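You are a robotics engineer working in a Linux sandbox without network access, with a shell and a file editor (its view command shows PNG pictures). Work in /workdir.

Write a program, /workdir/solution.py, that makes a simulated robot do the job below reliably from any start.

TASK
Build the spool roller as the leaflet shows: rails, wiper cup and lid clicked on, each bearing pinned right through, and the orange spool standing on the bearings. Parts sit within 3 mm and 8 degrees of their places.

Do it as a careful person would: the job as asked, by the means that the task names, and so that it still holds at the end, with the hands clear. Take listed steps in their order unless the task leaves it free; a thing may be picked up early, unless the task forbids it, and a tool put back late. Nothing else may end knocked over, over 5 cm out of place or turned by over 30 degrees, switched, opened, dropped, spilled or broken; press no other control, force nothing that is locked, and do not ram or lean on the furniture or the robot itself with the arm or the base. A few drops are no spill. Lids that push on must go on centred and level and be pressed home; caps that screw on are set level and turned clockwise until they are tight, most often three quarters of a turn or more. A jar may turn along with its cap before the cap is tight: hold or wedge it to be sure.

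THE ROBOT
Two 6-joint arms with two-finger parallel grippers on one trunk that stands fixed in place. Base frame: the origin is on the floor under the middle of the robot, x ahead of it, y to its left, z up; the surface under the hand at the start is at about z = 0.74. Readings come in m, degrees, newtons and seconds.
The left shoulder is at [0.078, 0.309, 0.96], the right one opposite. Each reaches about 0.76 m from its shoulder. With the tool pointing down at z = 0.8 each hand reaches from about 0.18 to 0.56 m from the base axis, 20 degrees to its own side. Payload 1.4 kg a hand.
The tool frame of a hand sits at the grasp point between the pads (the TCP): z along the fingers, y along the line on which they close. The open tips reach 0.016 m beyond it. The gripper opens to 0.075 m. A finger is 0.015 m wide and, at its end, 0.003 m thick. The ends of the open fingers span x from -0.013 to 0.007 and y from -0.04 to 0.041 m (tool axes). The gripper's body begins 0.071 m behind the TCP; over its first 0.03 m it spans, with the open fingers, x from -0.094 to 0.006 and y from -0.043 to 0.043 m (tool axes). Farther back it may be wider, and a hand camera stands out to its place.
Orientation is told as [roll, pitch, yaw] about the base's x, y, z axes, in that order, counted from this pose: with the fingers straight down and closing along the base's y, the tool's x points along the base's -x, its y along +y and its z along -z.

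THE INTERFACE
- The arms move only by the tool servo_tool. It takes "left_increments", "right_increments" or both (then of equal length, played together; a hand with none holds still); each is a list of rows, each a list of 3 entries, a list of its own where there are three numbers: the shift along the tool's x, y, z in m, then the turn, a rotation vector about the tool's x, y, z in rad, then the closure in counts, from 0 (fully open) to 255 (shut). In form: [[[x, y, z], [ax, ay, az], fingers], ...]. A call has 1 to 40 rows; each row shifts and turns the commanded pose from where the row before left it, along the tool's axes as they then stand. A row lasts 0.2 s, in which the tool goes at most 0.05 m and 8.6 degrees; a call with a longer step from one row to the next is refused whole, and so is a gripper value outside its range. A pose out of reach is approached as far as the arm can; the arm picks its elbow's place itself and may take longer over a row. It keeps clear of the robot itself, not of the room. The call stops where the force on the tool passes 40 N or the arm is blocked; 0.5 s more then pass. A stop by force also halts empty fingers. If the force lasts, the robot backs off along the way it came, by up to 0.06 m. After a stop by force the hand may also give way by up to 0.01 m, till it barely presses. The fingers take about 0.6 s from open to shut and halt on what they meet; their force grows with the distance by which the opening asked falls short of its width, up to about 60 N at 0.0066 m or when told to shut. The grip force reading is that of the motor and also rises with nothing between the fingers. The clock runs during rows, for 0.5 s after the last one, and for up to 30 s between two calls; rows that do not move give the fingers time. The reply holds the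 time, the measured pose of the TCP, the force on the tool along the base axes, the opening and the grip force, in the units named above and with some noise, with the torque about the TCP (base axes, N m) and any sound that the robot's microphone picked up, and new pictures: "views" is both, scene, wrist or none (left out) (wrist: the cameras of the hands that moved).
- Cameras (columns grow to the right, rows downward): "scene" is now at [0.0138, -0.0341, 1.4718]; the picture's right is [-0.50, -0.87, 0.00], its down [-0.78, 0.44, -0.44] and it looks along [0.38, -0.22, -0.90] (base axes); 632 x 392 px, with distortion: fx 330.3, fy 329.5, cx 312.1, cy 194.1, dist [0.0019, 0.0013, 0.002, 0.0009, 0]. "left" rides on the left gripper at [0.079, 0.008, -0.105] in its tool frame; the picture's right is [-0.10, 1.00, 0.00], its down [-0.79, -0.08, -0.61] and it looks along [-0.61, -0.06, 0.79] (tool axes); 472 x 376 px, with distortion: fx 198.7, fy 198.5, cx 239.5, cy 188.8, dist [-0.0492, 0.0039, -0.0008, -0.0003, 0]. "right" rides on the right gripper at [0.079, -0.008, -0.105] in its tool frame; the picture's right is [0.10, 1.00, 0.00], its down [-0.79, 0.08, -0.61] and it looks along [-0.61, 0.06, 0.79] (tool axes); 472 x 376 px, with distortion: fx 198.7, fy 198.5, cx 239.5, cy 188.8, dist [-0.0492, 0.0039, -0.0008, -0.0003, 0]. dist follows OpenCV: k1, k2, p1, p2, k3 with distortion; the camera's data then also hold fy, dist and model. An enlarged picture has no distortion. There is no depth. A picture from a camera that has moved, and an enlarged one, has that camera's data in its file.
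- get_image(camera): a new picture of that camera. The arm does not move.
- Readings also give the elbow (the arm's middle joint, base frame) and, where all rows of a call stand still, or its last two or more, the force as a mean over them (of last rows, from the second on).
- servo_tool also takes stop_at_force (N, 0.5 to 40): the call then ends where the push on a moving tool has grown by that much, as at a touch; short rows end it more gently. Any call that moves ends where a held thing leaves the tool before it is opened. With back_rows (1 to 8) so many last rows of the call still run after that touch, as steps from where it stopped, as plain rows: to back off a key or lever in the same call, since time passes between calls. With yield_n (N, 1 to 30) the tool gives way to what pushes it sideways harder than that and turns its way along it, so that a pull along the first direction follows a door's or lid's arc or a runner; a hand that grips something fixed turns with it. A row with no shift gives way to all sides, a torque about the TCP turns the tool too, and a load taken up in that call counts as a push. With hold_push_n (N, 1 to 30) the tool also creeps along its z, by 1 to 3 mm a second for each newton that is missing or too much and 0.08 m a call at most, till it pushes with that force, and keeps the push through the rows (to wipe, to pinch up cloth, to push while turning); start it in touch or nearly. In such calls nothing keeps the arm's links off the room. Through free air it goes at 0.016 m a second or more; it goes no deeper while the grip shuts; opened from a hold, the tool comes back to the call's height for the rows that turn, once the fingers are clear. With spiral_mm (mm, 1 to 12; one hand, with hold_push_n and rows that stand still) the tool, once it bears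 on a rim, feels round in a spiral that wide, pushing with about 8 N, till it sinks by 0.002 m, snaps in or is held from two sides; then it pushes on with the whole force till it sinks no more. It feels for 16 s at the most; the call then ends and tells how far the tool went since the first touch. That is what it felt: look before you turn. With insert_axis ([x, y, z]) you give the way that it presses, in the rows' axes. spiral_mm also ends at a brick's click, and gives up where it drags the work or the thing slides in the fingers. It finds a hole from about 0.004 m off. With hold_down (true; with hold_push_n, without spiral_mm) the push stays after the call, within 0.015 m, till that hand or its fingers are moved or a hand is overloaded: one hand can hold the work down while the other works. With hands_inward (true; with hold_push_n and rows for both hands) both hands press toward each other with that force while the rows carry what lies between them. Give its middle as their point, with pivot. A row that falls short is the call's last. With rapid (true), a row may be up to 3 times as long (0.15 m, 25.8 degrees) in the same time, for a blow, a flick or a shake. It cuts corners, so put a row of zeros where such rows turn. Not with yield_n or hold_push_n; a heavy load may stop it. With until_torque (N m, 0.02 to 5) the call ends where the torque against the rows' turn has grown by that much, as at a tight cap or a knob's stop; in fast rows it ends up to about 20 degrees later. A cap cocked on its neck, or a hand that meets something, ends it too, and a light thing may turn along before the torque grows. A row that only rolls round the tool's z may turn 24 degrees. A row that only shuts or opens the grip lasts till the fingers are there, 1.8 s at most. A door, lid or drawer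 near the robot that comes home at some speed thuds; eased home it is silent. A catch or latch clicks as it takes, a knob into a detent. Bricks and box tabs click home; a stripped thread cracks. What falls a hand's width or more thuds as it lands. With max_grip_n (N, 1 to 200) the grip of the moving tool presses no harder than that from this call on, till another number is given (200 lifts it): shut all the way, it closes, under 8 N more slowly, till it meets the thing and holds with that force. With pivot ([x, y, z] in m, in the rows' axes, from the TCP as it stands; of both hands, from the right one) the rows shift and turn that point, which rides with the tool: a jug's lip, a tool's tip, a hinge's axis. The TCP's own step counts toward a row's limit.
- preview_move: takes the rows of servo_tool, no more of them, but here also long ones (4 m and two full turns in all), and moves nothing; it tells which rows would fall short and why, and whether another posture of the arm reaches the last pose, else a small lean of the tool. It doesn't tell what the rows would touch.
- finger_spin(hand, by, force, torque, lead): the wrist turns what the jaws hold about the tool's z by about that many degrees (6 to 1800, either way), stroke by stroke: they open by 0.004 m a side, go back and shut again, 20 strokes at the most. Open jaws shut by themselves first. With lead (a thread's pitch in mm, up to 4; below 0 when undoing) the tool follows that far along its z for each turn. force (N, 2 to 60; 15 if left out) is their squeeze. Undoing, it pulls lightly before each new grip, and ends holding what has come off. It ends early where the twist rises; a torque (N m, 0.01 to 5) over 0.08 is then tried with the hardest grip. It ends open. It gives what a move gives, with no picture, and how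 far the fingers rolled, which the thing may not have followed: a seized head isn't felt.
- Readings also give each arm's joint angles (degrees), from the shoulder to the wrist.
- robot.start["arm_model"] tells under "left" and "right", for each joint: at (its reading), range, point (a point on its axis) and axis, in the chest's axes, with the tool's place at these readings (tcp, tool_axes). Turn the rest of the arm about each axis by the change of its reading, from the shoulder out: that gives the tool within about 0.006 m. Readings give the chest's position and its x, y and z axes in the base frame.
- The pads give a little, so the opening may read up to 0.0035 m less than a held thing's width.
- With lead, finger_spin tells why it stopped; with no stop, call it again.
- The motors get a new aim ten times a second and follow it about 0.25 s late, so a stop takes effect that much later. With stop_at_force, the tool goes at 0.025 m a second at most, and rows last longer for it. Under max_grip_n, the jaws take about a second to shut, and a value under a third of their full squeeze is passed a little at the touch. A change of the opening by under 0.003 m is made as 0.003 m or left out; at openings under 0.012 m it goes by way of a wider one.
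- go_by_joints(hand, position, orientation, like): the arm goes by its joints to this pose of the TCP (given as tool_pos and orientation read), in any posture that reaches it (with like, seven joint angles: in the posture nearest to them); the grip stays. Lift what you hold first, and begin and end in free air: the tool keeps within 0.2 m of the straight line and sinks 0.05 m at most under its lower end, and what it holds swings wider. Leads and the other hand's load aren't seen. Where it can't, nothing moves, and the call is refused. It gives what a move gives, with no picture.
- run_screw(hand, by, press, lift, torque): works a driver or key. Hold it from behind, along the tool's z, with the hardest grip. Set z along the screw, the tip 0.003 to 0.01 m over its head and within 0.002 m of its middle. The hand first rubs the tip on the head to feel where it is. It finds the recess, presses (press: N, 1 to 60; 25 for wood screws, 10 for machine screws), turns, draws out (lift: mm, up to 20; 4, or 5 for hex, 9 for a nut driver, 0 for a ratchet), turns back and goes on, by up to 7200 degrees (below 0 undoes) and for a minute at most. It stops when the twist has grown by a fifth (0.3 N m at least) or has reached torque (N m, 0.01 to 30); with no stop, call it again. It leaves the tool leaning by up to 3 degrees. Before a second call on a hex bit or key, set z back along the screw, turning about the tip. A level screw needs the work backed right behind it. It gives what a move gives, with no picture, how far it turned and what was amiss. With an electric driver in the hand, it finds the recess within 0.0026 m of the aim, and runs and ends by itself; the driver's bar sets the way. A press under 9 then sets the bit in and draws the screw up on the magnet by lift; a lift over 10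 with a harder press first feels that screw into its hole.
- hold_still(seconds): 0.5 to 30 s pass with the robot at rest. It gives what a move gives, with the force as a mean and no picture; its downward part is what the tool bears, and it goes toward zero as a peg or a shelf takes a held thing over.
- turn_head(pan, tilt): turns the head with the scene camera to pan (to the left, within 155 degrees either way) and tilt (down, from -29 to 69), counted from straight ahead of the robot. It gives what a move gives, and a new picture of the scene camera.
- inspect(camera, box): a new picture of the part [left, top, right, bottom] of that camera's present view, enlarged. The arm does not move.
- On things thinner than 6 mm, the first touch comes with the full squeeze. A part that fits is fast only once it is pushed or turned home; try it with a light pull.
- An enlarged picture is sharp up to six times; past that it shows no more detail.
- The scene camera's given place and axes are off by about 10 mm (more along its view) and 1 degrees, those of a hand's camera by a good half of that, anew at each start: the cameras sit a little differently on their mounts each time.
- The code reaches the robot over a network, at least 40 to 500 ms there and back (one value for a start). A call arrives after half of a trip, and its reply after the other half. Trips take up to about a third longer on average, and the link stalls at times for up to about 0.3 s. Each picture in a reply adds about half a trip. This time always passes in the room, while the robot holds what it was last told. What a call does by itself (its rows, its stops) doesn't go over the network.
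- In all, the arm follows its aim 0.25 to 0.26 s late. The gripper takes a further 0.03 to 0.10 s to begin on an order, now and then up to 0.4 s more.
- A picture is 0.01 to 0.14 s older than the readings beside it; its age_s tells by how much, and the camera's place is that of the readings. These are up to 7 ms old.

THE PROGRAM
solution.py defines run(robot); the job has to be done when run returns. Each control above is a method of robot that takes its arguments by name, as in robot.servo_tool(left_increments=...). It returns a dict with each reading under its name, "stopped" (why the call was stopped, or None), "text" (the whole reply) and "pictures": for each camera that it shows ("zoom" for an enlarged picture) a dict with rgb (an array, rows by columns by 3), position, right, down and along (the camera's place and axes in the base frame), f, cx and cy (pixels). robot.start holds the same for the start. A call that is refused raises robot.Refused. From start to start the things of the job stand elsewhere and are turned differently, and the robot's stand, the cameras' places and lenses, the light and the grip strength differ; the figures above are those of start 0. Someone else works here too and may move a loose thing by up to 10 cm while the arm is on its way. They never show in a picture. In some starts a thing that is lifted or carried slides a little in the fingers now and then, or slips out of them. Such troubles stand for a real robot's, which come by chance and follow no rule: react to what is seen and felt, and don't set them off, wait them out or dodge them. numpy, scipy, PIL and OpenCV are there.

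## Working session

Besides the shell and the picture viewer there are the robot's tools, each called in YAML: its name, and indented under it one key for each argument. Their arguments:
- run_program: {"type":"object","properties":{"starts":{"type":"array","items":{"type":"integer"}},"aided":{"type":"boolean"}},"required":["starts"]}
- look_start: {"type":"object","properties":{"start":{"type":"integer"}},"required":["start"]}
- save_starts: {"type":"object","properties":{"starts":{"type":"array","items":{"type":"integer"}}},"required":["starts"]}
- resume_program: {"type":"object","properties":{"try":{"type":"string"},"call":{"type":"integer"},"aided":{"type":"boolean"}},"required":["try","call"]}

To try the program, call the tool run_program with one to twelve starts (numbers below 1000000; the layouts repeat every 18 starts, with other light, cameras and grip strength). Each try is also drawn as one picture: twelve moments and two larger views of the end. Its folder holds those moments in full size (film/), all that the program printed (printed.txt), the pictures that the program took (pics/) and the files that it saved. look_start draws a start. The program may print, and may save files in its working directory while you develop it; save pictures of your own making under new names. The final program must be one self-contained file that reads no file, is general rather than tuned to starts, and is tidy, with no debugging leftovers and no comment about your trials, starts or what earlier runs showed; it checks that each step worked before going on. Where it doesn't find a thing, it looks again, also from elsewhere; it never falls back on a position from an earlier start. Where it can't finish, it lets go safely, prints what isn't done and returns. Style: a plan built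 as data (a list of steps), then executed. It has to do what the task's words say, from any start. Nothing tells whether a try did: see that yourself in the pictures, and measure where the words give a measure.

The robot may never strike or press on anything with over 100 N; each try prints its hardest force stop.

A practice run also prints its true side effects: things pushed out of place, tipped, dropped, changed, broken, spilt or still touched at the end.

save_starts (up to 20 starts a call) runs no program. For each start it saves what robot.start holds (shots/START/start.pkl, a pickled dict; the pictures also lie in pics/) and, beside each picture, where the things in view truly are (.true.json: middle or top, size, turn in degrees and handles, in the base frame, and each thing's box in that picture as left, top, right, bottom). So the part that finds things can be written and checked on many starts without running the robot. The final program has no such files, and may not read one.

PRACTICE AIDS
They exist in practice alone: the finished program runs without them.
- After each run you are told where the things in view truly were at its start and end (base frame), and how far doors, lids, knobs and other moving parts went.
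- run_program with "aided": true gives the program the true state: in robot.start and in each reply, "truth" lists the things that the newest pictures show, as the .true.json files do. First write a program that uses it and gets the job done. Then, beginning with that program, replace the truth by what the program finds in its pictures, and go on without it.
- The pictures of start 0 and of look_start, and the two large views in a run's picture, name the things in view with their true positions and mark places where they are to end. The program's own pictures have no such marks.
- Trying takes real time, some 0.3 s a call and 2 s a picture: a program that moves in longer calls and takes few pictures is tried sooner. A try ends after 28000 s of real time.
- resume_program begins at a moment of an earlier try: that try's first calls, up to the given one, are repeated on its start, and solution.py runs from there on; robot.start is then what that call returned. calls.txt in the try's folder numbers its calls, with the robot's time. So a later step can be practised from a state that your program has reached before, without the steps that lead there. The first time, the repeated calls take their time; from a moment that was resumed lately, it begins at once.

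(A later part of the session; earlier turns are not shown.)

```bash
cd /workdir && sed -n 1,400p src/p7_job.py
```

```text
# ---------------------------------------------------------------- the job

WIDE, CLOSE = 1.3, 2.4      # enlargements of the hand cameras' pictures
SEEN = 0.42                 # the least share of the edges that have to be found of the work or of a held part
RECOGNISED = 0.54           # the same for a single part that may well not be there
ATTEMPTS = 8


class Bench:
    """What is known of the things on the bench."""

    def __init__(self):
        self.origin = self.bounds = self.base = None
        self.fixtures, self.holders, self.loose = [], [], []
        self.built = {}         # for each filled seat, its part's pose in the base plate's frame
        self.pending = None     # the filled seat whose part is not yet known to be home
        self.mirages = []       # points where a hand came for a part and did not find it

    def seated(self, seat):
        return seat.kind.shape, self.base @ self.built[seat]

    def assembly(self, but=None):
        if self.base is None:
            return []
        return [(BASE.shape, self.base), *(self.seated(seat) for seat in self.built if seat is not but)]

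    def bodies(self, but=None, holders=True):
        loose = [part.body for part in self.loose if part is not but]
        return self.assembly(but) + loose + self.fixtures + self.holders * holders

    def where(self, seat):
        return apply(self.base, seat.pose[:3, 3])

    def way_in(self, seat):
        return self.base[:3, :3] @ seat.way_in

    def offset(self, seat):
        """The mm by which a part is off its seat, in the base plate's frame."""
        return (self.built[seat] - seat.pose)[:3, 3] / MM

    def stands_out(self, seat):
        return max(0.0, -self.offset(seat) @ seat.way_in)

    def set_offset(self, seat, offset):
        self.built[seat] = pose(self.built[seat][:3, :3], seat.pose[:3, 3] + offset * MM)

    def take_off(self, seat):
        self.pending = None
        return Part(seat.kind, self.base @ self.built.pop(seat))

    def refit_base(self, view, others, point, millimetres, degrees):
        """Follows the base plate, which is free to slide on the mat."""
        others = others + ([self.seated(self.pending)] if self.pending else [])
        found = fit(view, self.assembly(self.pending), others, pose(p=point),
                    spread((millimetres, millimetres, 0.01), (0.01, 0.01, degrees)))
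        if found.match > SEEN:
            self.base = found.change @ self.base
        return found.match > SEEN

    def find_base(self, view):
        """Looks for the base plate where it was last seen, and then all round there."""
        last = self.base
        for x, y in sorted(product(range(-105, 106, 35), repeat=2), key=lambda xy: np.hypot(*xy)):
            self.base = shift(x, y) @ last
            if self.refit_base(view, [], self.base[:3, 3], 14, 8):
                return True
        self.base = last
        return False

    def search(self, view, wanted, hiding, patience):
        """Takes in the wanted parts that the view shows, and strikes them off the list. It passes over
        the points where a part has been sought in vain more often than it has patience for."""
        bounds = self.bounds + [(-0.025, -0.1), (0.03, 0.15)]
        ruled_out = [p for p in self.mirages if sum(np.linalg.norm(p - q) < 14 * MM for q in self.mirages) > patience]
        for find in find_parts(view, wanted, self.bodies(holders=False) + hiding, bounds, ruled_out):
            log("  found", find.part.kind.name, find.part.middle / MM, "%.2f" % find.score, "z", find.part.pose[:3, 2])  #D
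            wanted.remove(find.part.kind)
            self.holders += [holder for holder in find.holders
                             if not any(is_near(holder[1], T, 10, 360) for _, T in self.holders)]
            if find.part.kind is BASE:
                self.base = find.part.pose
            else:
                self.loose.append(find.part)


class Job:
    def __init__(self, robot):
        self.robot, self.bench = robot, Bench()
        self.arms = [Arm(robot, side) for side in SIDES]
        self.carry = None       # the carry whose part is in a hand
        self.fitter = None      # the arm that last left a part on the work

    # ---- getting about

    def other(self, arm):
        return self.arms[arm is self.arms[0]]

    def load(self, arm):
        """What an arm holds, in its tool's frame."""
        return [(self.carry.part.kind.shape, self.carry.grip.hold)] if self.carry and self.carry.arm is arm else []

    def in_the_way(self, arm):
        """What rides in front of a hand's camera."""
        return [arm.hand(), *((shape, arm.pose @ hold) for shape, hold in self.load(arm))]

    def check_grip(self):
        if self.carry and self.carry.arm.gap < 0.45 * self.carry.grip.width:
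            name, self.carry = self.carry.part.kind.name, None
            raise Trouble(f"the {name} has left the fingers")

    def travel(self, arm, T):
        for _ in range(2):
            arm.get_in_step()
            bodies = self.bench.bodies() + [self.other(arm).hand(True)]
            done = arm.follow(way_through_air(arm, T, self.load(arm), bodies))
            self.check_grip()
            if done:
                return
        if not is_near(arm.pose, T, 20, 8):
            raise Trouble("the arm was stopped on its way")

    def park(self, arm):
        T = pose(p=(0.26, 0.45 * SIDES[arm.side], TABLE + 0.22)) @ FINGERS_DOWN
        if not is_near(arm.pose, T, 30, 10):
            self.travel(arm, T)

    def close_in(self, arm, choose, stand_off, measure):
        """Stands off from a chosen pose and measures there, until the choice stays the same."""
        last = None
        for _ in range(4):
            T = choose()[1]
            if T is None:
                raise Trouble("the hand has no room")
            if last is not None and is_near(last, T, 7, 11):
                return T
            self.travel(arm, stand_off(T))
            measure()
            last = T
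        raise Trouble("the pictures do not agree")

    def reach_in(self, arm, T, point, tolerance):
        """Brings the open fingers round a part, and draws them back if they meet something."""
        if not (arm.settle(T @ shift(z=-16), point, 1.8, 2) and arm.settle(T, point, tolerance, 4)):
            arm.move(T @ shift(z=-BACK_OFF))
            raise Trouble("the fingers have met something")

    # ---- looking

    def look(self, arm, point, zoom=WIDE):
        view = arm.look(point, zoom)
        arm.take_bearings(view, self.bench.origin, self.bench.bodies())
        return view

    def head_view(self, pan):
        bench = self.bench
        overview, view = bench_view(self.robot, pan)
        first = not bench.fixtures
        T = locate_on_mat(view, np.zeros(2) if first else bench.origin, 0.04 if first else 0.015)
        if T is None:
            return None
        if first:
            bench.origin = (view.eye - T[:3, 3])[:2]
            T = moved(T, np.r_[bench.origin, 0])
        overview.T = view.T = T
        keep_head(view)  #D
        if first:
            bench.bounds = mat_bounds(view)
            bench.fixtures.append(find_leaflet(overview, bench.bounds))
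        return view

    def survey(self):
        """Finds the base plate and the parts that are still to be fitted: with the head's camera, and
        then with the hands' cameras if something is missing."""
        bench, based = self.bench, False
        for arm in self.arms:
            self.park(arm)
        wanted = [BASE] * (bench.base is None) + [seat.kind for seat in PLAN if seat not in bench.built]
        if self.carry:
            wanted.remove(self.carry.part.kind)
        bench.loose = []
        for pan in (0, 20, -20):
            view = self.head_view(pan)
            if view is not None and (based or bench.base is None or bench.find_base(view)):
                bench.search(view, wanted, [], 0)
                based = bench.base is not None
            if based and not wanted:
                break
        if not based:
            raise Trouble("the base plate is not to be seen")
        for arm in self.arms:
            if not arm.sightings:
                self.calibrate(arm)
        for arm in self.arms:
            for x, y in ((-120, 40), (40, 40), (-90, 170), (60, 170)):
                if wanted:
                    target = apply(bench.base, np.array((x, y * SIDES[arm.side], 0)) * MM)
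                    self.travel(arm, vantage(arm, target, 150, (15, 0, 0), bench.bodies()))
                    bench.search(self.look(arm, target, 1.2), wanted, self.in_the_way(arm), 1)
            self.park(arm)

    def calibrate(self, arm):
        """Learns where the hand's camera sits and how the arm's readings err."""
        arm.set_fingers(WIDE_OPEN)
        mounted = False
        for height, turned in ((160, (10, 0, 10)), (120, (8, -10, -35)), (110, (25, 10, 45))):
            self.travel(arm, vantage(arm, self.bench.base[:3, 3], height, turned, self.bench.bodies()))
            mounted = mounted or arm.find_fingers()
            if mounted:
                view = self.look(arm, apply(arm.pose, 0.11 * EZ))
                fit(view, self.bench.assembly(), [arm.hand()], self.bench.base, spread((3, 3, 0.01), (0.01, 0.01, 1)))  #D
        self.park(arm)
        if not arm.sightings:
            raise Trouble(f"the {arm.side} hand's camera cannot read the mat")

    def look_at_work(self, arm, point, zoom=WIDE):
        view = self.look(arm, point, zoom)
        if self.load(arm):
            self.check_load(view)
        if not self.bench.refit_base(view, self.in_the_way(arm), point, 3, 2):
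            raise Trouble("the work is not where it was")
        return view

    def measure_load(self, view):
        """Measures how far the held part has sunk and swung between the pads; tells whether that worked."""
        carry, arm, kind = self.carry, self.carry.arm, self.carry.part.kind
        if kind.mirrors:
            return True
        down = unit(-arm.pose[2, :3] * (1, 0, 1))
        pads = shift(z=8) @ pose(np.c_[np.cross(EY, down), EY, down])
        frame = arm.pose @ pads
        found = fit(view, self.in_the_way(arm)[1:], [arm.hand()], frame,
                    spread((1.5, 0.3, 6), (0.4, 3, 1.5 if kind is PIN else 0.4)))
        if found.match > SEEN:
            slide = untwist(inv(frame) @ found.change @ frame) * (1, 0, 1, 0, 1, kind is PIN)
            carry.grip = replace(carry.grip, hold=pads @ twist(slide) @ inv(pads) @ carry.grip.hold)
        return found.match > SEEN

    def check_load(self, view):
        if not self.measure_load(view):
            raise Trouble(f"the {self.carry.part.kind.name} sits badly in the fingers")

    def find_socket(self):
        """Shows the underside of the held part to the other hand, and notes how its socket is turned."""
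        carry, holder, viewer = self.carry, self.carry.arm, self.other(self.carry.arm)
        spot = np.array((max(self.bench.bounds[0, 0] + 0.08, 0.34), 0, TABLE))
        shown, looking = meeting(holder, viewer, carry.grip.hold, spot, self.bench.bodies())
        viewer.set_fingers(WIDE_OPEN)
        self.travel(holder, shown)
        self.travel(viewer, looking)
        held = holder.pose @ carry.grip.hold
        view = viewer.look(held[:3, 3], 4.5)
        self.park(viewer)
        seen = fit(view, self.in_the_way(holder)[1:], [holder.hand()], held, spread((5, 5, 7), (1, 1, 0.01))).change @ held
        socket, poses = socket_shape(), seen @ turn(EZ, range(0, 90, 2))
        tangents = socket.tangents @ np.swapaxes(poses[:, :3, :3], 1, 2)
        support = edge_support(view, apply(poses, socket.points), tangents, 3)
        seen = poses[support.argmax()]
        found = fit(view, [(socket, seen)], [], seen, spread((0.4, 0.4, 0.01), (0.01, 0.01, 4)))
        if found.match < SEEN:
            raise Trouble("the socket is not to be seen")
        R = (inv(held) @ found.change @ seen)[:2, :2]
        key = np.degrees(np.arctan2(R[1, 0] - R[0, 1], R[0, 0] + R[1, 1]))
        log("  key %.1f" % key, "support %.2f" % support.max())  #D
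        carry.grip = replace(carry.grip, hold=carry.grip.hold @ turn(EZ, (key + 45) % 90 - 45))

    def measure_seat(self, arm, seat):
        """The mm by which a picture shows a part off its seat, or None if it does not show it there."""
        bench = self.bench
        middle = apply(bench.seated(seat)[1], seat.kind.centre)
        distance = np.linalg.norm((arm.pose @ arm.mount)[:3, 3] - middle)
        view = self.look_at_work(arm, middle, max(WIDE, distance / (0.135 if seat.kind.size > 0.1 else 0.1)))
        body = bench.seated(seat)
        found = fit(view, [body], bench.assembly(seat) + [arm.hand()], pose(bench.base[:3, :3], middle),
                    spread((1.5, 4.5 if seat.pinched else 1.5, 1.5), 2))
        offset = (inv(bench.base) @ found.change @ body[1] - seat.pose)[:3, 3] / MM
        log("  seated?", seat.name, "match %.2f" % found.match, offset)  #D
        return offset - seat.way_in * max(0, offset @ seat.way_in) if found.match > RECOGNISED else None

    def check_seat(self, arm, seat):
        """Measures a part on its seat from where the hand is, and from elsewhere if it seems amiss."""
        bench, offsets = self.bench, []
        near = np.linalg.norm(arm.pose[:3, 3] - bench.where(seat)) < 0.12
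        for turned in [None] * int(near) + [(15, 0, 0), (20, 0, 50), (20, 0, -40)]:
            if turned:
                self.travel(arm, vantage(arm, bench.where(seat), 110, turned, bench.bodies()))
            offset = self.measure_seat(arm, seat)
            if offset is not None:
                offsets.append(offset)
                if seat.pinched or np.linalg.norm(offset) < seat.play:
                    break
        if not offsets:
            bench.take_off(seat)
            raise Trouble(f"the {seat.kind.name} is not on its seat")
        bench.set_offset(seat, min(offsets, key=np.linalg.norm))

    # ---- taking and leaving

    def plan(self, seat):
        """The next carry towards a seat: straight there if that is easy, or else by way of a stop."""
        bench, best = self.bench, None
        parts = [part for part in bench.loose if part.kind is seat.kind]
        for stopping in (False, True):
            for part in parts if best is None or best.cost > 7 else ():
                bodies = bench.bodies(part)
                spots = free_spots(self.arms, part, bench.bounds, bodies) if stopping else []
                carry = plan_carry(self.arms, part, seat, bench.base, spots, bodies)
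                if carry and (best is None or carry.cost < best.cost):
                    best = carry
        if best is None:
            raise Trouble(f"no {seat.kind.name} " + ("can be reached" if parts else "is to be seen"))
        log("  plan", best.arm.side, "cost %.1f" % best.cost, best.part.middle / MM, "stop", None if best.stop is None else best.stop[:3, 3] / MM)  #D
        return best

    def pick(self, carry):
        arm, part, g, kind = carry.arm, carry.part, carry.grip, carry.part.kind
        others = self.bench.bodies(part)

        def measure():
            view = self.look(arm, part.middle, WIDE if kind.size > 0.1 else 1.8)
            near = [body for body in others if np.linalg.norm(body[1][:3, 3] - part.middle) < 0.13]
            found = fit(view, [part.body], near + [arm.hand()], pose(p=part.middle), spread((3, 3, 0.4), (0.4, 0.4, 4)))
            log("  pick look", kind.name, "match %.2f" % found.match, (apply(found.change, part.middle) - part.middle) / MM)  #D
            if found.match < RECOGNISED:
                self.bench.mirages.append(part.middle)
                raise Trouble(f"the {kind.name} is not where it was")
            part.pose = found.change @ part.pose

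        self.park(self.other(arm))
        arm.set_fingers(g.width + 2 * SLACK)
        T = self.close_in(arm, lambda: best_pick(arm, kind, part.pose, g, others, kind.rolls),
                          lambda T: T @ shift(z=-LOOK_BACK), measure)
        self.reach_in(arm, T, T[:3, 3], 1.0)
        hold = moved(g.hold, apply(inv(arm.pose), T[:3, 3]) * (1, 0, 1))
        arm.set_fingers(0, kind.squeeze)
        log("  gripped gap %.1f" % arm.gap, "tilt %.0f" % angle(T[:3, 2], -EZ))  #D
        if not -3 - 5 * (kind.squeeze < 30) < arm.gap - g.width < 1.5:
            self.let_go(arm, max(g.width, arm.gap), part)
            raise Trouble(f"the fingers did not get the {kind.name}")
        self.bench.loose.remove(part)
        self.carry, carry.grip = carry, replace(g, hold=hold)
        arm.move(moved(arm.pose, LIFT * MM * EZ))
        self.check_grip()

    def let_go(self, arm, width, thing):
        """Opens the fingers round a loose part or a seat's part, and draws the hand back."""
        self.carry = None
        arm.set_fingers(widest_opening(arm.pose, width, self.bench.bodies(thing)), arm.squeeze)
        arm.is_free()
        arm.move(arm.pose @ shift(z=-BACK_OFF), 0.5)

    def set_down(self):
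        """Leaves the held part at its carry's stop, or else at the handiest free spot."""
        carry, arm, part, kind = self.carry, self.carry.arm, self.carry.part, self.carry.part.kind
        bodies, stop = self.bench.bodies(), carry.stop
        if stop is None or best_pick(arm, kind, stop, carry.grip, bodies)[1] is None:
            stop = min(stopping_places(kind, free_spots([arm], part, self.bench.bounds, bodies)),
                       key=lambda place: best_pick(arm, kind, place, carry.grip, bodies)[0])
        middle = apply(stop, kind.centre)
        self.park(self.other(arm))
        T = self.close_in(arm, lambda: best_pick(arm, kind, stop, carry.grip, bodies),
                          lambda T: moved(T, LIFT * MM * EZ), lambda: self.measure_load(self.look(arm, middle)))
        arm.settle(moved(T, 5 * MM * EZ), middle, 2, 2)
        arm.press(T, -1.2 * EZ, middle, 3)
        self.check_grip()
        part.pose = moved(T @ carry.grip.hold, arm.miss(T, middle) * (MM, MM, 0))
        log("  set down", kind.name, arm.miss(T, middle))  #D
        self.bench.loose.append(part)
        self.let_go(arm, carry.grip.width, part)

    # ---- fitting

    def line_up(self, seat):
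        """Brings the held part to the mouth of its seat; gives the tool's pose for the part being home."""
        bench, carry, arm = self.bench, self.carry, self.carry.arm
        T = self.close_in(arm, lambda: best_fitting(arm, seat, bench.base, carry.grip, bench.bodies()),
                          lambda T: moved(T, seat.stand_off(bench.base)),
                          lambda: self.look_at_work(arm, bench.where(seat)))
        place, point = T @ carry.grip.hold, bench.where(seat)
        arm.settle(moved(T, -bench.way_in(seat) * (seat.travel + 4) * MM), point, 1.5, 2)
        self.check_grip()
        view = arm.look(point, 1.5 if seat.kind.size > 0.1 else CLOSE)
        self.check_load(view)
        found = fit(view, bench.assembly(), self.in_the_way(arm), pose(p=point), spread((1, 1, 0.8), (0.2, 0.2, 0.3)))
        if found.match < SEEN:
            raise Trouble("the work is not where it was")
        arm.correct(view, found.change)
        return place @ inv(carry.grip.hold)

    def insert(self, seat, T):
        """Feeds the held part in, and presses it until it snaps if it has to; tells whether it got there."""
        arm, point, way = self.carry.arm, self.bench.where(seat), self.bench.way_in(seat)
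        goal, clicks = 3 if seat.clicks else seat.let_go + 1.2, arm.clicks + 1
        left = arm.feed(T, point, way, seat.travel - seat.lead, goal, 4 * seat.keyed)
        self.check_grip()
        done = left < goal + 2
        if done and seat.clicks:
            done = arm.click(T, point, way, clicks) or -arm.miss(T, point) @ way < seat.play
        log("  insert", seat.name, done, "left %.1f" % left, "clicks", arm.clicks)  #D
        if not done:
            arm.move(moved(T, -way * (seat.travel + 8) * MM), 0.5)
```

```bash
cd /workdir && sed -n 400,560p src/p7_job.py; cat src/p6_reach.py
```

```text
            arm.move(moved(T, -way * (seat.travel + 8) * MM), 0.5)
        return done

    def fit_on(self, seat):
        carry, arm, bench = self.carry, self.carry.arm, self.bench
        self.park(self.other(arm))
        if seat.keyed:
            self.find_socket()
        for _ in range(3):
            T = self.line_up(seat)
            if self.insert(seat, T):
                break
        else:
            raise Trouble(f"the {seat.kind.name} does not go in")
        bench.built[seat], bench.pending, self.fitter = inv(bench.base) @ T @ carry.grip.hold, seat, arm
        if seat.pinched:
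            bench.set_offset(seat, seat.way_in * (arm.miss(T, bench.where(seat)) @ bench.way_in(seat)))
        self.let_go(arm, carry.grip.width, seat)

    def pinch(self, seat, attempt):
        """Drives a started pin home between the fingertips, so that nothing pushes the rail over."""
        bench, home, squeeze = self.bench, RAIL_WIDTH + PIN_HEAD, 12 if attempt < 2 else 18

        def choose(arm):
            return best_pinch(arm, seat, bench.base, bench.stands_out(seat), 1.2 * attempt, bench.bodies(seat))

        def measure():
            offset = self.measure_seat(arm, seat)
            if offset is not None:
                bench.set_offset(seat, offset)

        arm = self.fitter = min(self.arms, key=lambda arm: choose(arm)[0] + (arm is not self.fitter))
        log("  pinch with", arm.side, [round(choose(a)[0], 1) for a in self.arms])  #D
        self.park(self.other(arm))
        arm.set_fingers(home + bench.stands_out(seat) + 10, squeeze)
        T = self.close_in(arm, lambda: choose(arm), lambda T: T @ shift(z=-18), measure)
        out = bench.stands_out(seat)
        if arm.gap < home + out + 7:
            arm.set_fingers(home + out + 10, squeeze)
        self.reach_in(arm, T, bench.where(seat), (2, 2, 0.9))
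        lefts = np.linspace(out, 0, int(out / 4) + 2)
        for left, step in zip(lefts, np.diff(lefts, prepend=out)):
            arm.set_fingers(home + left - 1, squeeze, -bench.way_in(seat) * step / 2 * MM)
            log("   pinch gap %.1f" % arm.gap, arm.miss(T, bench.where(seat)))  #D
        arm.set_fingers(0, squeeze)
        log("  pinched", seat.name, "gap %.1f" % arm.gap, "clicks", arm.clicks)  #D
        bench.set_offset(seat, -seat.way_in * max(arm.gap - home, 0))
        self.let_go(arm, max(arm.gap, home), seat)

    def press_again(self, seat):
        """Takes hold of a part where it sits on the work, if a hand can, and presses it until it snaps."""
        bench, point, others = self.bench, self.bench.where(seat), self.bench.bodies(seat)
        options = [(*best_fitting(arm, seat, bench.base, g, others), arm, g)
                   for arm in self.arms for g in seat.kind.grips if g.for_fitting]
        _, T, arm, g = min(options, key=lambda option: option[0])
        log("  press again", seat.name, T is not None)  #D
        if T is None:
            return
        self.park(self.other(arm))
        arm.set_fingers(widest_opening(T, g.width, others))
        T = self.close_in(arm, lambda: best_fitting(arm, seat, bench.base, g, bench.bodies(seat)),
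                          lambda T: T @ shift(z=-BACK_OFF), lambda: self.look_at_work(arm, point))
        self.reach_in(arm, T, point, 1.0)
        arm.set_fingers(0, seat.kind.squeeze)
        arm.click(T, point, bench.way_in(seat), arm.clicks + 1)
        self.let_go(arm, g.width, seat)

    def secure(self, seat):
        """Drives the part that was left on a seat further until a picture shows it home, and presses on
        again what was not heard to snap in, or was heard to pop off. Tells whether the seat is done."""
        bench = self.bench
        for attempt in range(4):
            if seat.pinched:
                self.pinch(seat, attempt)
            elif attempt:
                self.press_again(seat)
            self.check_seat(self.fitter, seat)
            if np.linalg.norm(bench.offset(seat)) < seat.play:
                break
            if not (seat.pinched or seat.clicks):
                bench.loose.append(bench.take_off(seat))
                return False
        else:
            raise Trouble(f"the {seat.kind.name} does not go home")
        bench.set_offset(seat, 0 * EZ)
        clicked = [other for other in bench.built if other.clicks]
        for other in sorted(clicked, key=lambda other: np.linalg.norm(bench.where(other) - bench.where(seat)))[:2]:
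            if sum(arm.clicks for arm in self.arms) < seat.clicks:
                self.press_again(other)
        if sum(arm.clicks for arm in self.arms) < seat.clicks:
            print(f"{seat.name}: a part there may not be clicked on")
            log("TROUBLE unclicked", seat.name)  #D
        bench.pending = None
        return True

    # ---- the steps

    def advance(self, seat):
        """Takes the next action towards filling a seat; tells whether it is filled."""
        if seat in self.bench.built:
            return self.secure(seat)
        if self.carry is None:
            self.pick(self.plan(seat))
        elif self.carry.stop is not None or self.carry.mishaps > 1:
            self.set_down()
        else:
            self.fit_on(seat)
        return False

    def do(self, seat):
        """Carries out one step of the plan, looking about afresh after each mishap."""
        for arm in self.arms:
            arm.clicks = 0
        for attempt in range(ATTEMPTS):
            checkpoint(self, seat.name)  #D
            try:
                if attempt or self.bench.base is None:
                    self.survey()
                if any(self.advance(seat) for _ in range(10)):
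                    return True
            except (Trouble, self.robot.Refused) as trouble:
                print(f"{seat.name}: {trouble}")
                log("TROUBLE", seat.name, trouble)  #D
                if self.carry:
                    self.carry.mishaps += 1
        return False

    def finish(self):
        """Leaves nothing in the fingers, and the hands clear of the bench."""
        for action in ([self.set_down] if self.carry else []) + [lambda arm=arm: self.park(arm) for arm in self.arms]:
            try:
                action()
            except (Trouble, self.robot.Refused) as trouble:
                print(f"while clearing up: {trouble}")


def run(robot):
    robot = Counted(robot)  #D
    job = Job(robot)
    steps = list(PLAN)
    while steps and job.do(steps[0]):
        steps.pop(0)
    job.finish()
    print("Not done: " + ", ".join(seat.name for seat in steps) if steps else "The spool roller is built.")
    log("END", len(steps), "left; t", DBG["t"], "calls", DBG["calls"], "cpu %.0f" % time.process_time(), "strains", np.percentile(DBG["strains"], (50, 90, 99, 100)))  #D
# ---------------------------------------------------------------- choosing grips and ways

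LOOK_BACK = 55      # mm that the hand stands back from a part to look at it
BACK_OFF = 40       # mm that it draws back after letting go
LIFT = 30           # mm that a part is lifted straight up
SLACK = 6           # mm between each open finger and the part
EASE = 2.5          # mm by which each finger at least leaves a part that is seated
DETOUR = 2.5        # the cost of setting a part down on the way
CHEST = Shape().box((-200, 178), (-450, 450), (800, 868), 300), np.eye(4)


def clearance(points, bodies):
    """The least distance of points from the table, the robot's chest plate and the bodies."""
    least = points[:, 2].min() - TABLE
    for shape, T in (CHEST, *bodies):
        least = min(least, shape.distance(apply(inv(T), points)))
    return least


def hand_is_clear(poses, gap, bodies, margin=0):
    """Whether the hand keeps off everything; the farther from the fingertips, the wider the berth."""
    skin = hand_shape(round(gap), True).skin
    back = -skin[:, 2] / MM
    return all(clearance(apply(np.array(poses), skin[zone]).reshape(-1, 3), bodies) >= (berth + margin) * MM
               for zone, berth in ((back <= 11, 1), ((back > 11) & (back <= 60), 2.5), (back > 60, 5)))


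def widest_opening(T, width, bodies):
    """The gap in mm to which the fingers can open round a part at a pose of the tool, and draw back."""
    way = [T @ shift(z=-d) for d in (0, 15, BACK_OFF)]
    return width + 2 * next((e for e in (SLACK, 4.5, 3) if hand_is_clear(way, width + 2 * e, bodies)), EASE)


def awkwardness(arm, poses, lift=0 * EZ, back=0, force=0 * EZ):
    """The cost of tool poses from which an arm also has to lift, to stand back, and to press."""
    outline = np.vstack(hand_shape(20, True).hulls)
    tilt = angle(poses[..., :3, 2], -EZ)
    usable = tilt < 62
    usable[usable] = (poses[usable][:, 2, :3] @ outline.T).min(1) + poses[usable][:, 2, 3] > TABLE
    costs, poses = np.full(usable.shape, np.inf), poses[usable]
    if len(poses):
        q, lifted, behind = arm.joints_for(np.array([poses, moved(poses, lift), poses @ shift(z=-back)]))
        room = arm.chain.room(np.array([q, lifted, behind])).min(0)
        room = np.minimum(room, arm.chain.room(q + arm.lean_into(q, force)) + 3)
        wrist, elbow = np.degrees(q[:, 4:]) / (60, 120), np.degrees(q[:, 2] - arm.chain.bend)
        cost = (tilt[usable] / 30) ** 2 + 3 * np.exp(-room.clip(0) / 5) + (wrist ** 2).sum(1) + np.exp((30 - elbow) / 8)
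        costs[usable] = np.where(room > 2.5, cost, np.inf)
    return costs


def cheapest(poses, costs, is_clear):
    for k in np.argsort(costs)[:24]:
        if np.isfinite(costs[k]) and is_clear(poses[k]):
            return costs[k], poses[k]
    return np.inf, None


def best_pick(arm, kind, place, grip, bodies, rolls=(0,)):
    """The cost and the tool's pose for taking a part from a place, or for setting it down there."""
    poses = (place @ kind.symmetries @ inv(grip.hold))[:, None] @ shift(z=8) @ turn(EX, rolls) @ shift(z=-8)
    costs = awkwardness(arm, poses, LIFT * MM * EZ, LOOK_BACK) + np.abs(rolls) / 7
    return cheapest(poses.reshape(-1, 4, 4), costs.ravel(), lambda T: hand_is_clear(
        [T @ shift(z=-d) for d in (0, 10, 25, LOOK_BACK)], grip.width + 2 * SLACK, bodies))


def best_fitting(arm, seat, frame, grip, bodies):
    """The cost and the tool's pose for putting a held part on its seat."""
    way_in = frame[:3, :3] @ seat.way_in
    poses = frame @ seat.pose @ seat.symmetries @ inv(grip.hold)
    out, end = seat.stand_off(frame), -way_in * seat.let_go * MM
    costs = awkwardness(arm, poses, out, BACK_OFF, way_in * 25 * seat.clicks)
    return cheapest(poses, costs, lambda T: hand_is_clear(
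        [moved(T, out), *(moved(T, end) @ shift(z=-d) for d in (0, 15, BACK_OFF))], grip.width + 2 * EASE, bodies))


def best_pinch(arm, seat, frame, out, higher, bodies):
    """The cost and the tool's pose for straddling a rail and the head of a pin that is out by some mm.
    The hand is rolled a little, so that the inner fingertip stays above the pin's tip, and it may be
    raised by some mm more."""
    middle = frame @ pose(p=seat.pose[:3, 3]) @ shift(y=seat.side * (out + PIN_HEAD - RAIL_WIDTH) / 2)
    poses = middle @ turn(EY, -np.array(LEANS)) @ turn(EX, -6 * seat.side) @ FINGERS_DOWN @ shift(z=-19.8 - higher)
    return cheapest(poses, awkwardness(arm, poses, back=BACK_OFF), lambda T: hand_is_clear(
        [T, T @ shift(z=-BACK_OFF)], RAIL_WIDTH + PIN_HEAD + out + 10, bodies))


def vantage(arm, target, height, turned, bodies):
    """A pose in free air from which the hand's camera sees the bench around a target."""
    lean, roll, yaw = turned
    way = (target - arm.chain.origin) * (1, 1, 0)
    spot = arm.chain.origin + unit(way) * np.clip(np.linalg.norm(way) - 0.06, 0.28, 0.39 + 0.003 * lean)
    T = (pose(p=(*spot[:2], TABLE + height * MM)) @ turn(EZ, np.degrees(np.arctan2(way[1], way[0])))
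         @ turn(EY, -lean) @ turn(EX, roll * SIDES[arm.side]) @ turn(EZ, yaw * SIDES[arm.side]) @ FINGERS_DOWN)
    while T[2, 3] < TABLE + 0.22 and not hand_is_clear([T], WIDE_OPEN, bodies, 24):
        T = moved(T, 0.02 * EZ)
    return T


def meeting(holder, viewer, hold, spot, bodies):
    """Tool poses, low over the bench, at which one hand shows the underside of a part to the other's camera."""
    side = SIDES[holder.side]
    for height, yaw, back in product((80, 110, 140, 180), (20, 35, 5), (0, 40)):
        frame = pose(p=spot) @ shift(-back, 40 * side, height) @ turn(EZ, -side * yaw)
        shown = frame @ turn(EX, -65 * side) @ inv(hold)
        looking = frame @ shift(y=-75 * side, z=-5) @ turn(EZ, 90 * side) @ turn(EY, -52) @ FINGERS_DOWN
        if all(arm.chain.room(arm.joints_for(T)) > 6 and hand_is_clear([T], gap, bodies, 16)
               for arm, T, gap in ((holder, shown, 30), (viewer, looking, WIDE_OPEN))):
            return shown, looking
    raise Trouble("the hands have no room to meet")


def free_spots(arms, part, bounds, bodies):
    """A few places on the mat, well apart, where both arms can reach a part that is set down."""
    xs, ys = (np.arange(low + 0.035, high - 0.035, 0.02) for low, high in bounds.T)
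    spots = np.array([(x, y, TABLE) for x, y in product(xs, ys) if x > 0.27])
    ground = np.vstack([apply(T, shape.skin) for shape, T in bodies])[:, :2]
    room = KDTree(ground).query(spots[:, :2])[0] - part.kind.size / 2
    reach = np.max([np.linalg.norm((spots - arm.chain.origin)[:, :2], axis=1) for arm in arms], 0)
    merit = np.minimum(room, 0.045) - 0.5 * reach.clip(0.42) - 0.05 * np.linalg.norm(spots - part.middle, axis=1)
    chosen = []
    for k in np.argsort(-merit):
        if len(chosen) < 6 and room[k] > 8 * MM and all(np.linalg.norm(spots[k] - s) > 0.07 for s in chosen):
            chosen.append(spots[k])
    return chosen


def stopping_places(kind, spots):
    return [moved(turn(EZ, yaw) @ kind.resting(rest), spot) for spot in spots for rest in kind.rests
            if rest.steady and not rest.holder for yaw in rest.yaws[::2]]


@dataclass
class Carry:
    cost: float
    part: Part
    arm: Arm
    grip: Grip
    stop: np.ndarray        # where the part is set down to be taken anew, or None if it goes to its seat
    mishaps: int = 0


def plan_carry(arms, part, seat, frame, spots, bodies):
    """The first carry of the cheapest route from a part's place to its seat, or None. Places and grips
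    form a graph; a link's cost is first guessed without regard to obstacles, and checked once it is used."""
    kind = part.kind
    hands = [(arm, g) for arm in arms for g in kind.grips if spots or g.for_fitting]
    places = [part.pose] + stopping_places(kind, spots)
    turned = np.array(places)[:, None] @ kind.symmetries[::1 + len(kind.symmetries) // 36]
    guesses = np.array([awkwardness(arm, turned @ inv(g.hold), LIFT * MM * EZ, LOOK_BACK).min(1) for arm, g in hands])
    extra = np.array([0.01 + g.cost for _, g in hands])
    count, end = len(places), len(places) + len(hands)
    links = np.full((end + 1, end + 1), np.inf)
    links[:count, count:end] = guesses.T + extra
    links[count:end, 1:count] = guesses[:, 1:] + DETOUR
    links[count:end, end] = [0.01 if g.for_fitting else np.inf for _, g in hands]
    checked = set()
    while len(checked) < 400:
        costs, before = dijkstra(links, indices=0, return_predecessors=True)
        if not np.isfinite(costs[end]):
            break
        route = [end]
        while route[0]:
            route.insert(0, before[route[0]])
        unchecked = [link for link in map(tuple, map(sorted, zip(route, route[1:]))) if link not in checked]
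        if not unchecked:
            return Carry(costs[end], part, *hands[route[1] - count], None if route[2] == end else places[route[2]])
        a, b = unchecked[-1] if unchecked[-1][1] == end else unchecked[0]
        checked.add((a, b))
        if b == end:
            arm, g = hands[a - count]
            links[a, b] = 0.01 + max(best_fitting(arm, seat, frame, replace(g, hold=g.hold @ turn(EZ, key)), bodies)[0]
                                     for key in range(0, 90 if seat.keyed else 1, 15))
        else:
            arm, g = hands[b - count]
            cost = best_pick(arm, kind, places[a], g, bodies, (0,) if a else kind.rolls)[0]
            links[a, b], links[b, a] = cost + extra[b - count], cost + DETOUR if a else np.inf
    log("   no route", len(checked))  #D
    return None


def way_through_air(arm, goal, load, bodies):
    """Postures from where the arm is to the goal, as low as keeps the hand and its load clear."""
    skin = np.vstack([hand_shape(round(arm.gap), True).skin, *(apply(T, s.skin) for s, T in load)])
    ends = np.array([arm.q, arm.joints_for(goal)])
    if not arm.chain.room(ends[1]) > -1:
        raise Trouble("a place is out of the arm's reach")
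    up = np.zeros((2, 6))
    up[:, 1:3] = EZ @ np.linalg.pinv(arm.chain.levers(ends)[:, 1:3], rcond=0.05)
    at_ends = [clearance(apply(T, skin), bodies) for T in arm.pose_at(ends)]
    best, widest = None, -np.inf
    for rise in ((0, 0), (20, 20), (40, 40), (0, 60), (60, 0), (70, 70), (40, 120), (120, 40), (120, 120), (180, 180)):
        tops = np.clip(ends + up * np.array(rise)[:, None] * MM, arm.chain.low + 0.03, arm.chain.high - 0.03)
        corners = [ends[0], *tops, ends[1]]
        way = np.vstack([np.linspace(a, b, int(np.abs((b - a) * STIFFNESS ** 0.5).max() / 0.3) + 2)[1:]
                         for a, b in zip(corners, corners[1:]) if np.abs(b - a).max() > 1e-6] or ends[1:])
        poses = arm.pose_at(way)
        from_ends = np.linalg.norm(poses[:, None, :3, 3] - arm.pose_at(ends)[:, :3, 3], axis=2)
        wanted = np.minimum((at_ends + 0.15 * from_ends).min(1) - 1.5 * MM, (28 if load else 20) * MM)
        spare = np.inf
        for T, need in zip(poses, wanted):
            spare = min(spare, clearance(apply(T, skin), bodies) - need)
            if spare < widest:
                break
        if spare > widest:
            best, widest = way, spare
        if widest >= 0:
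            break
    log("   way rise", rise, "spare %.1f" % (widest / MM), len(best))  #D
    return best
```

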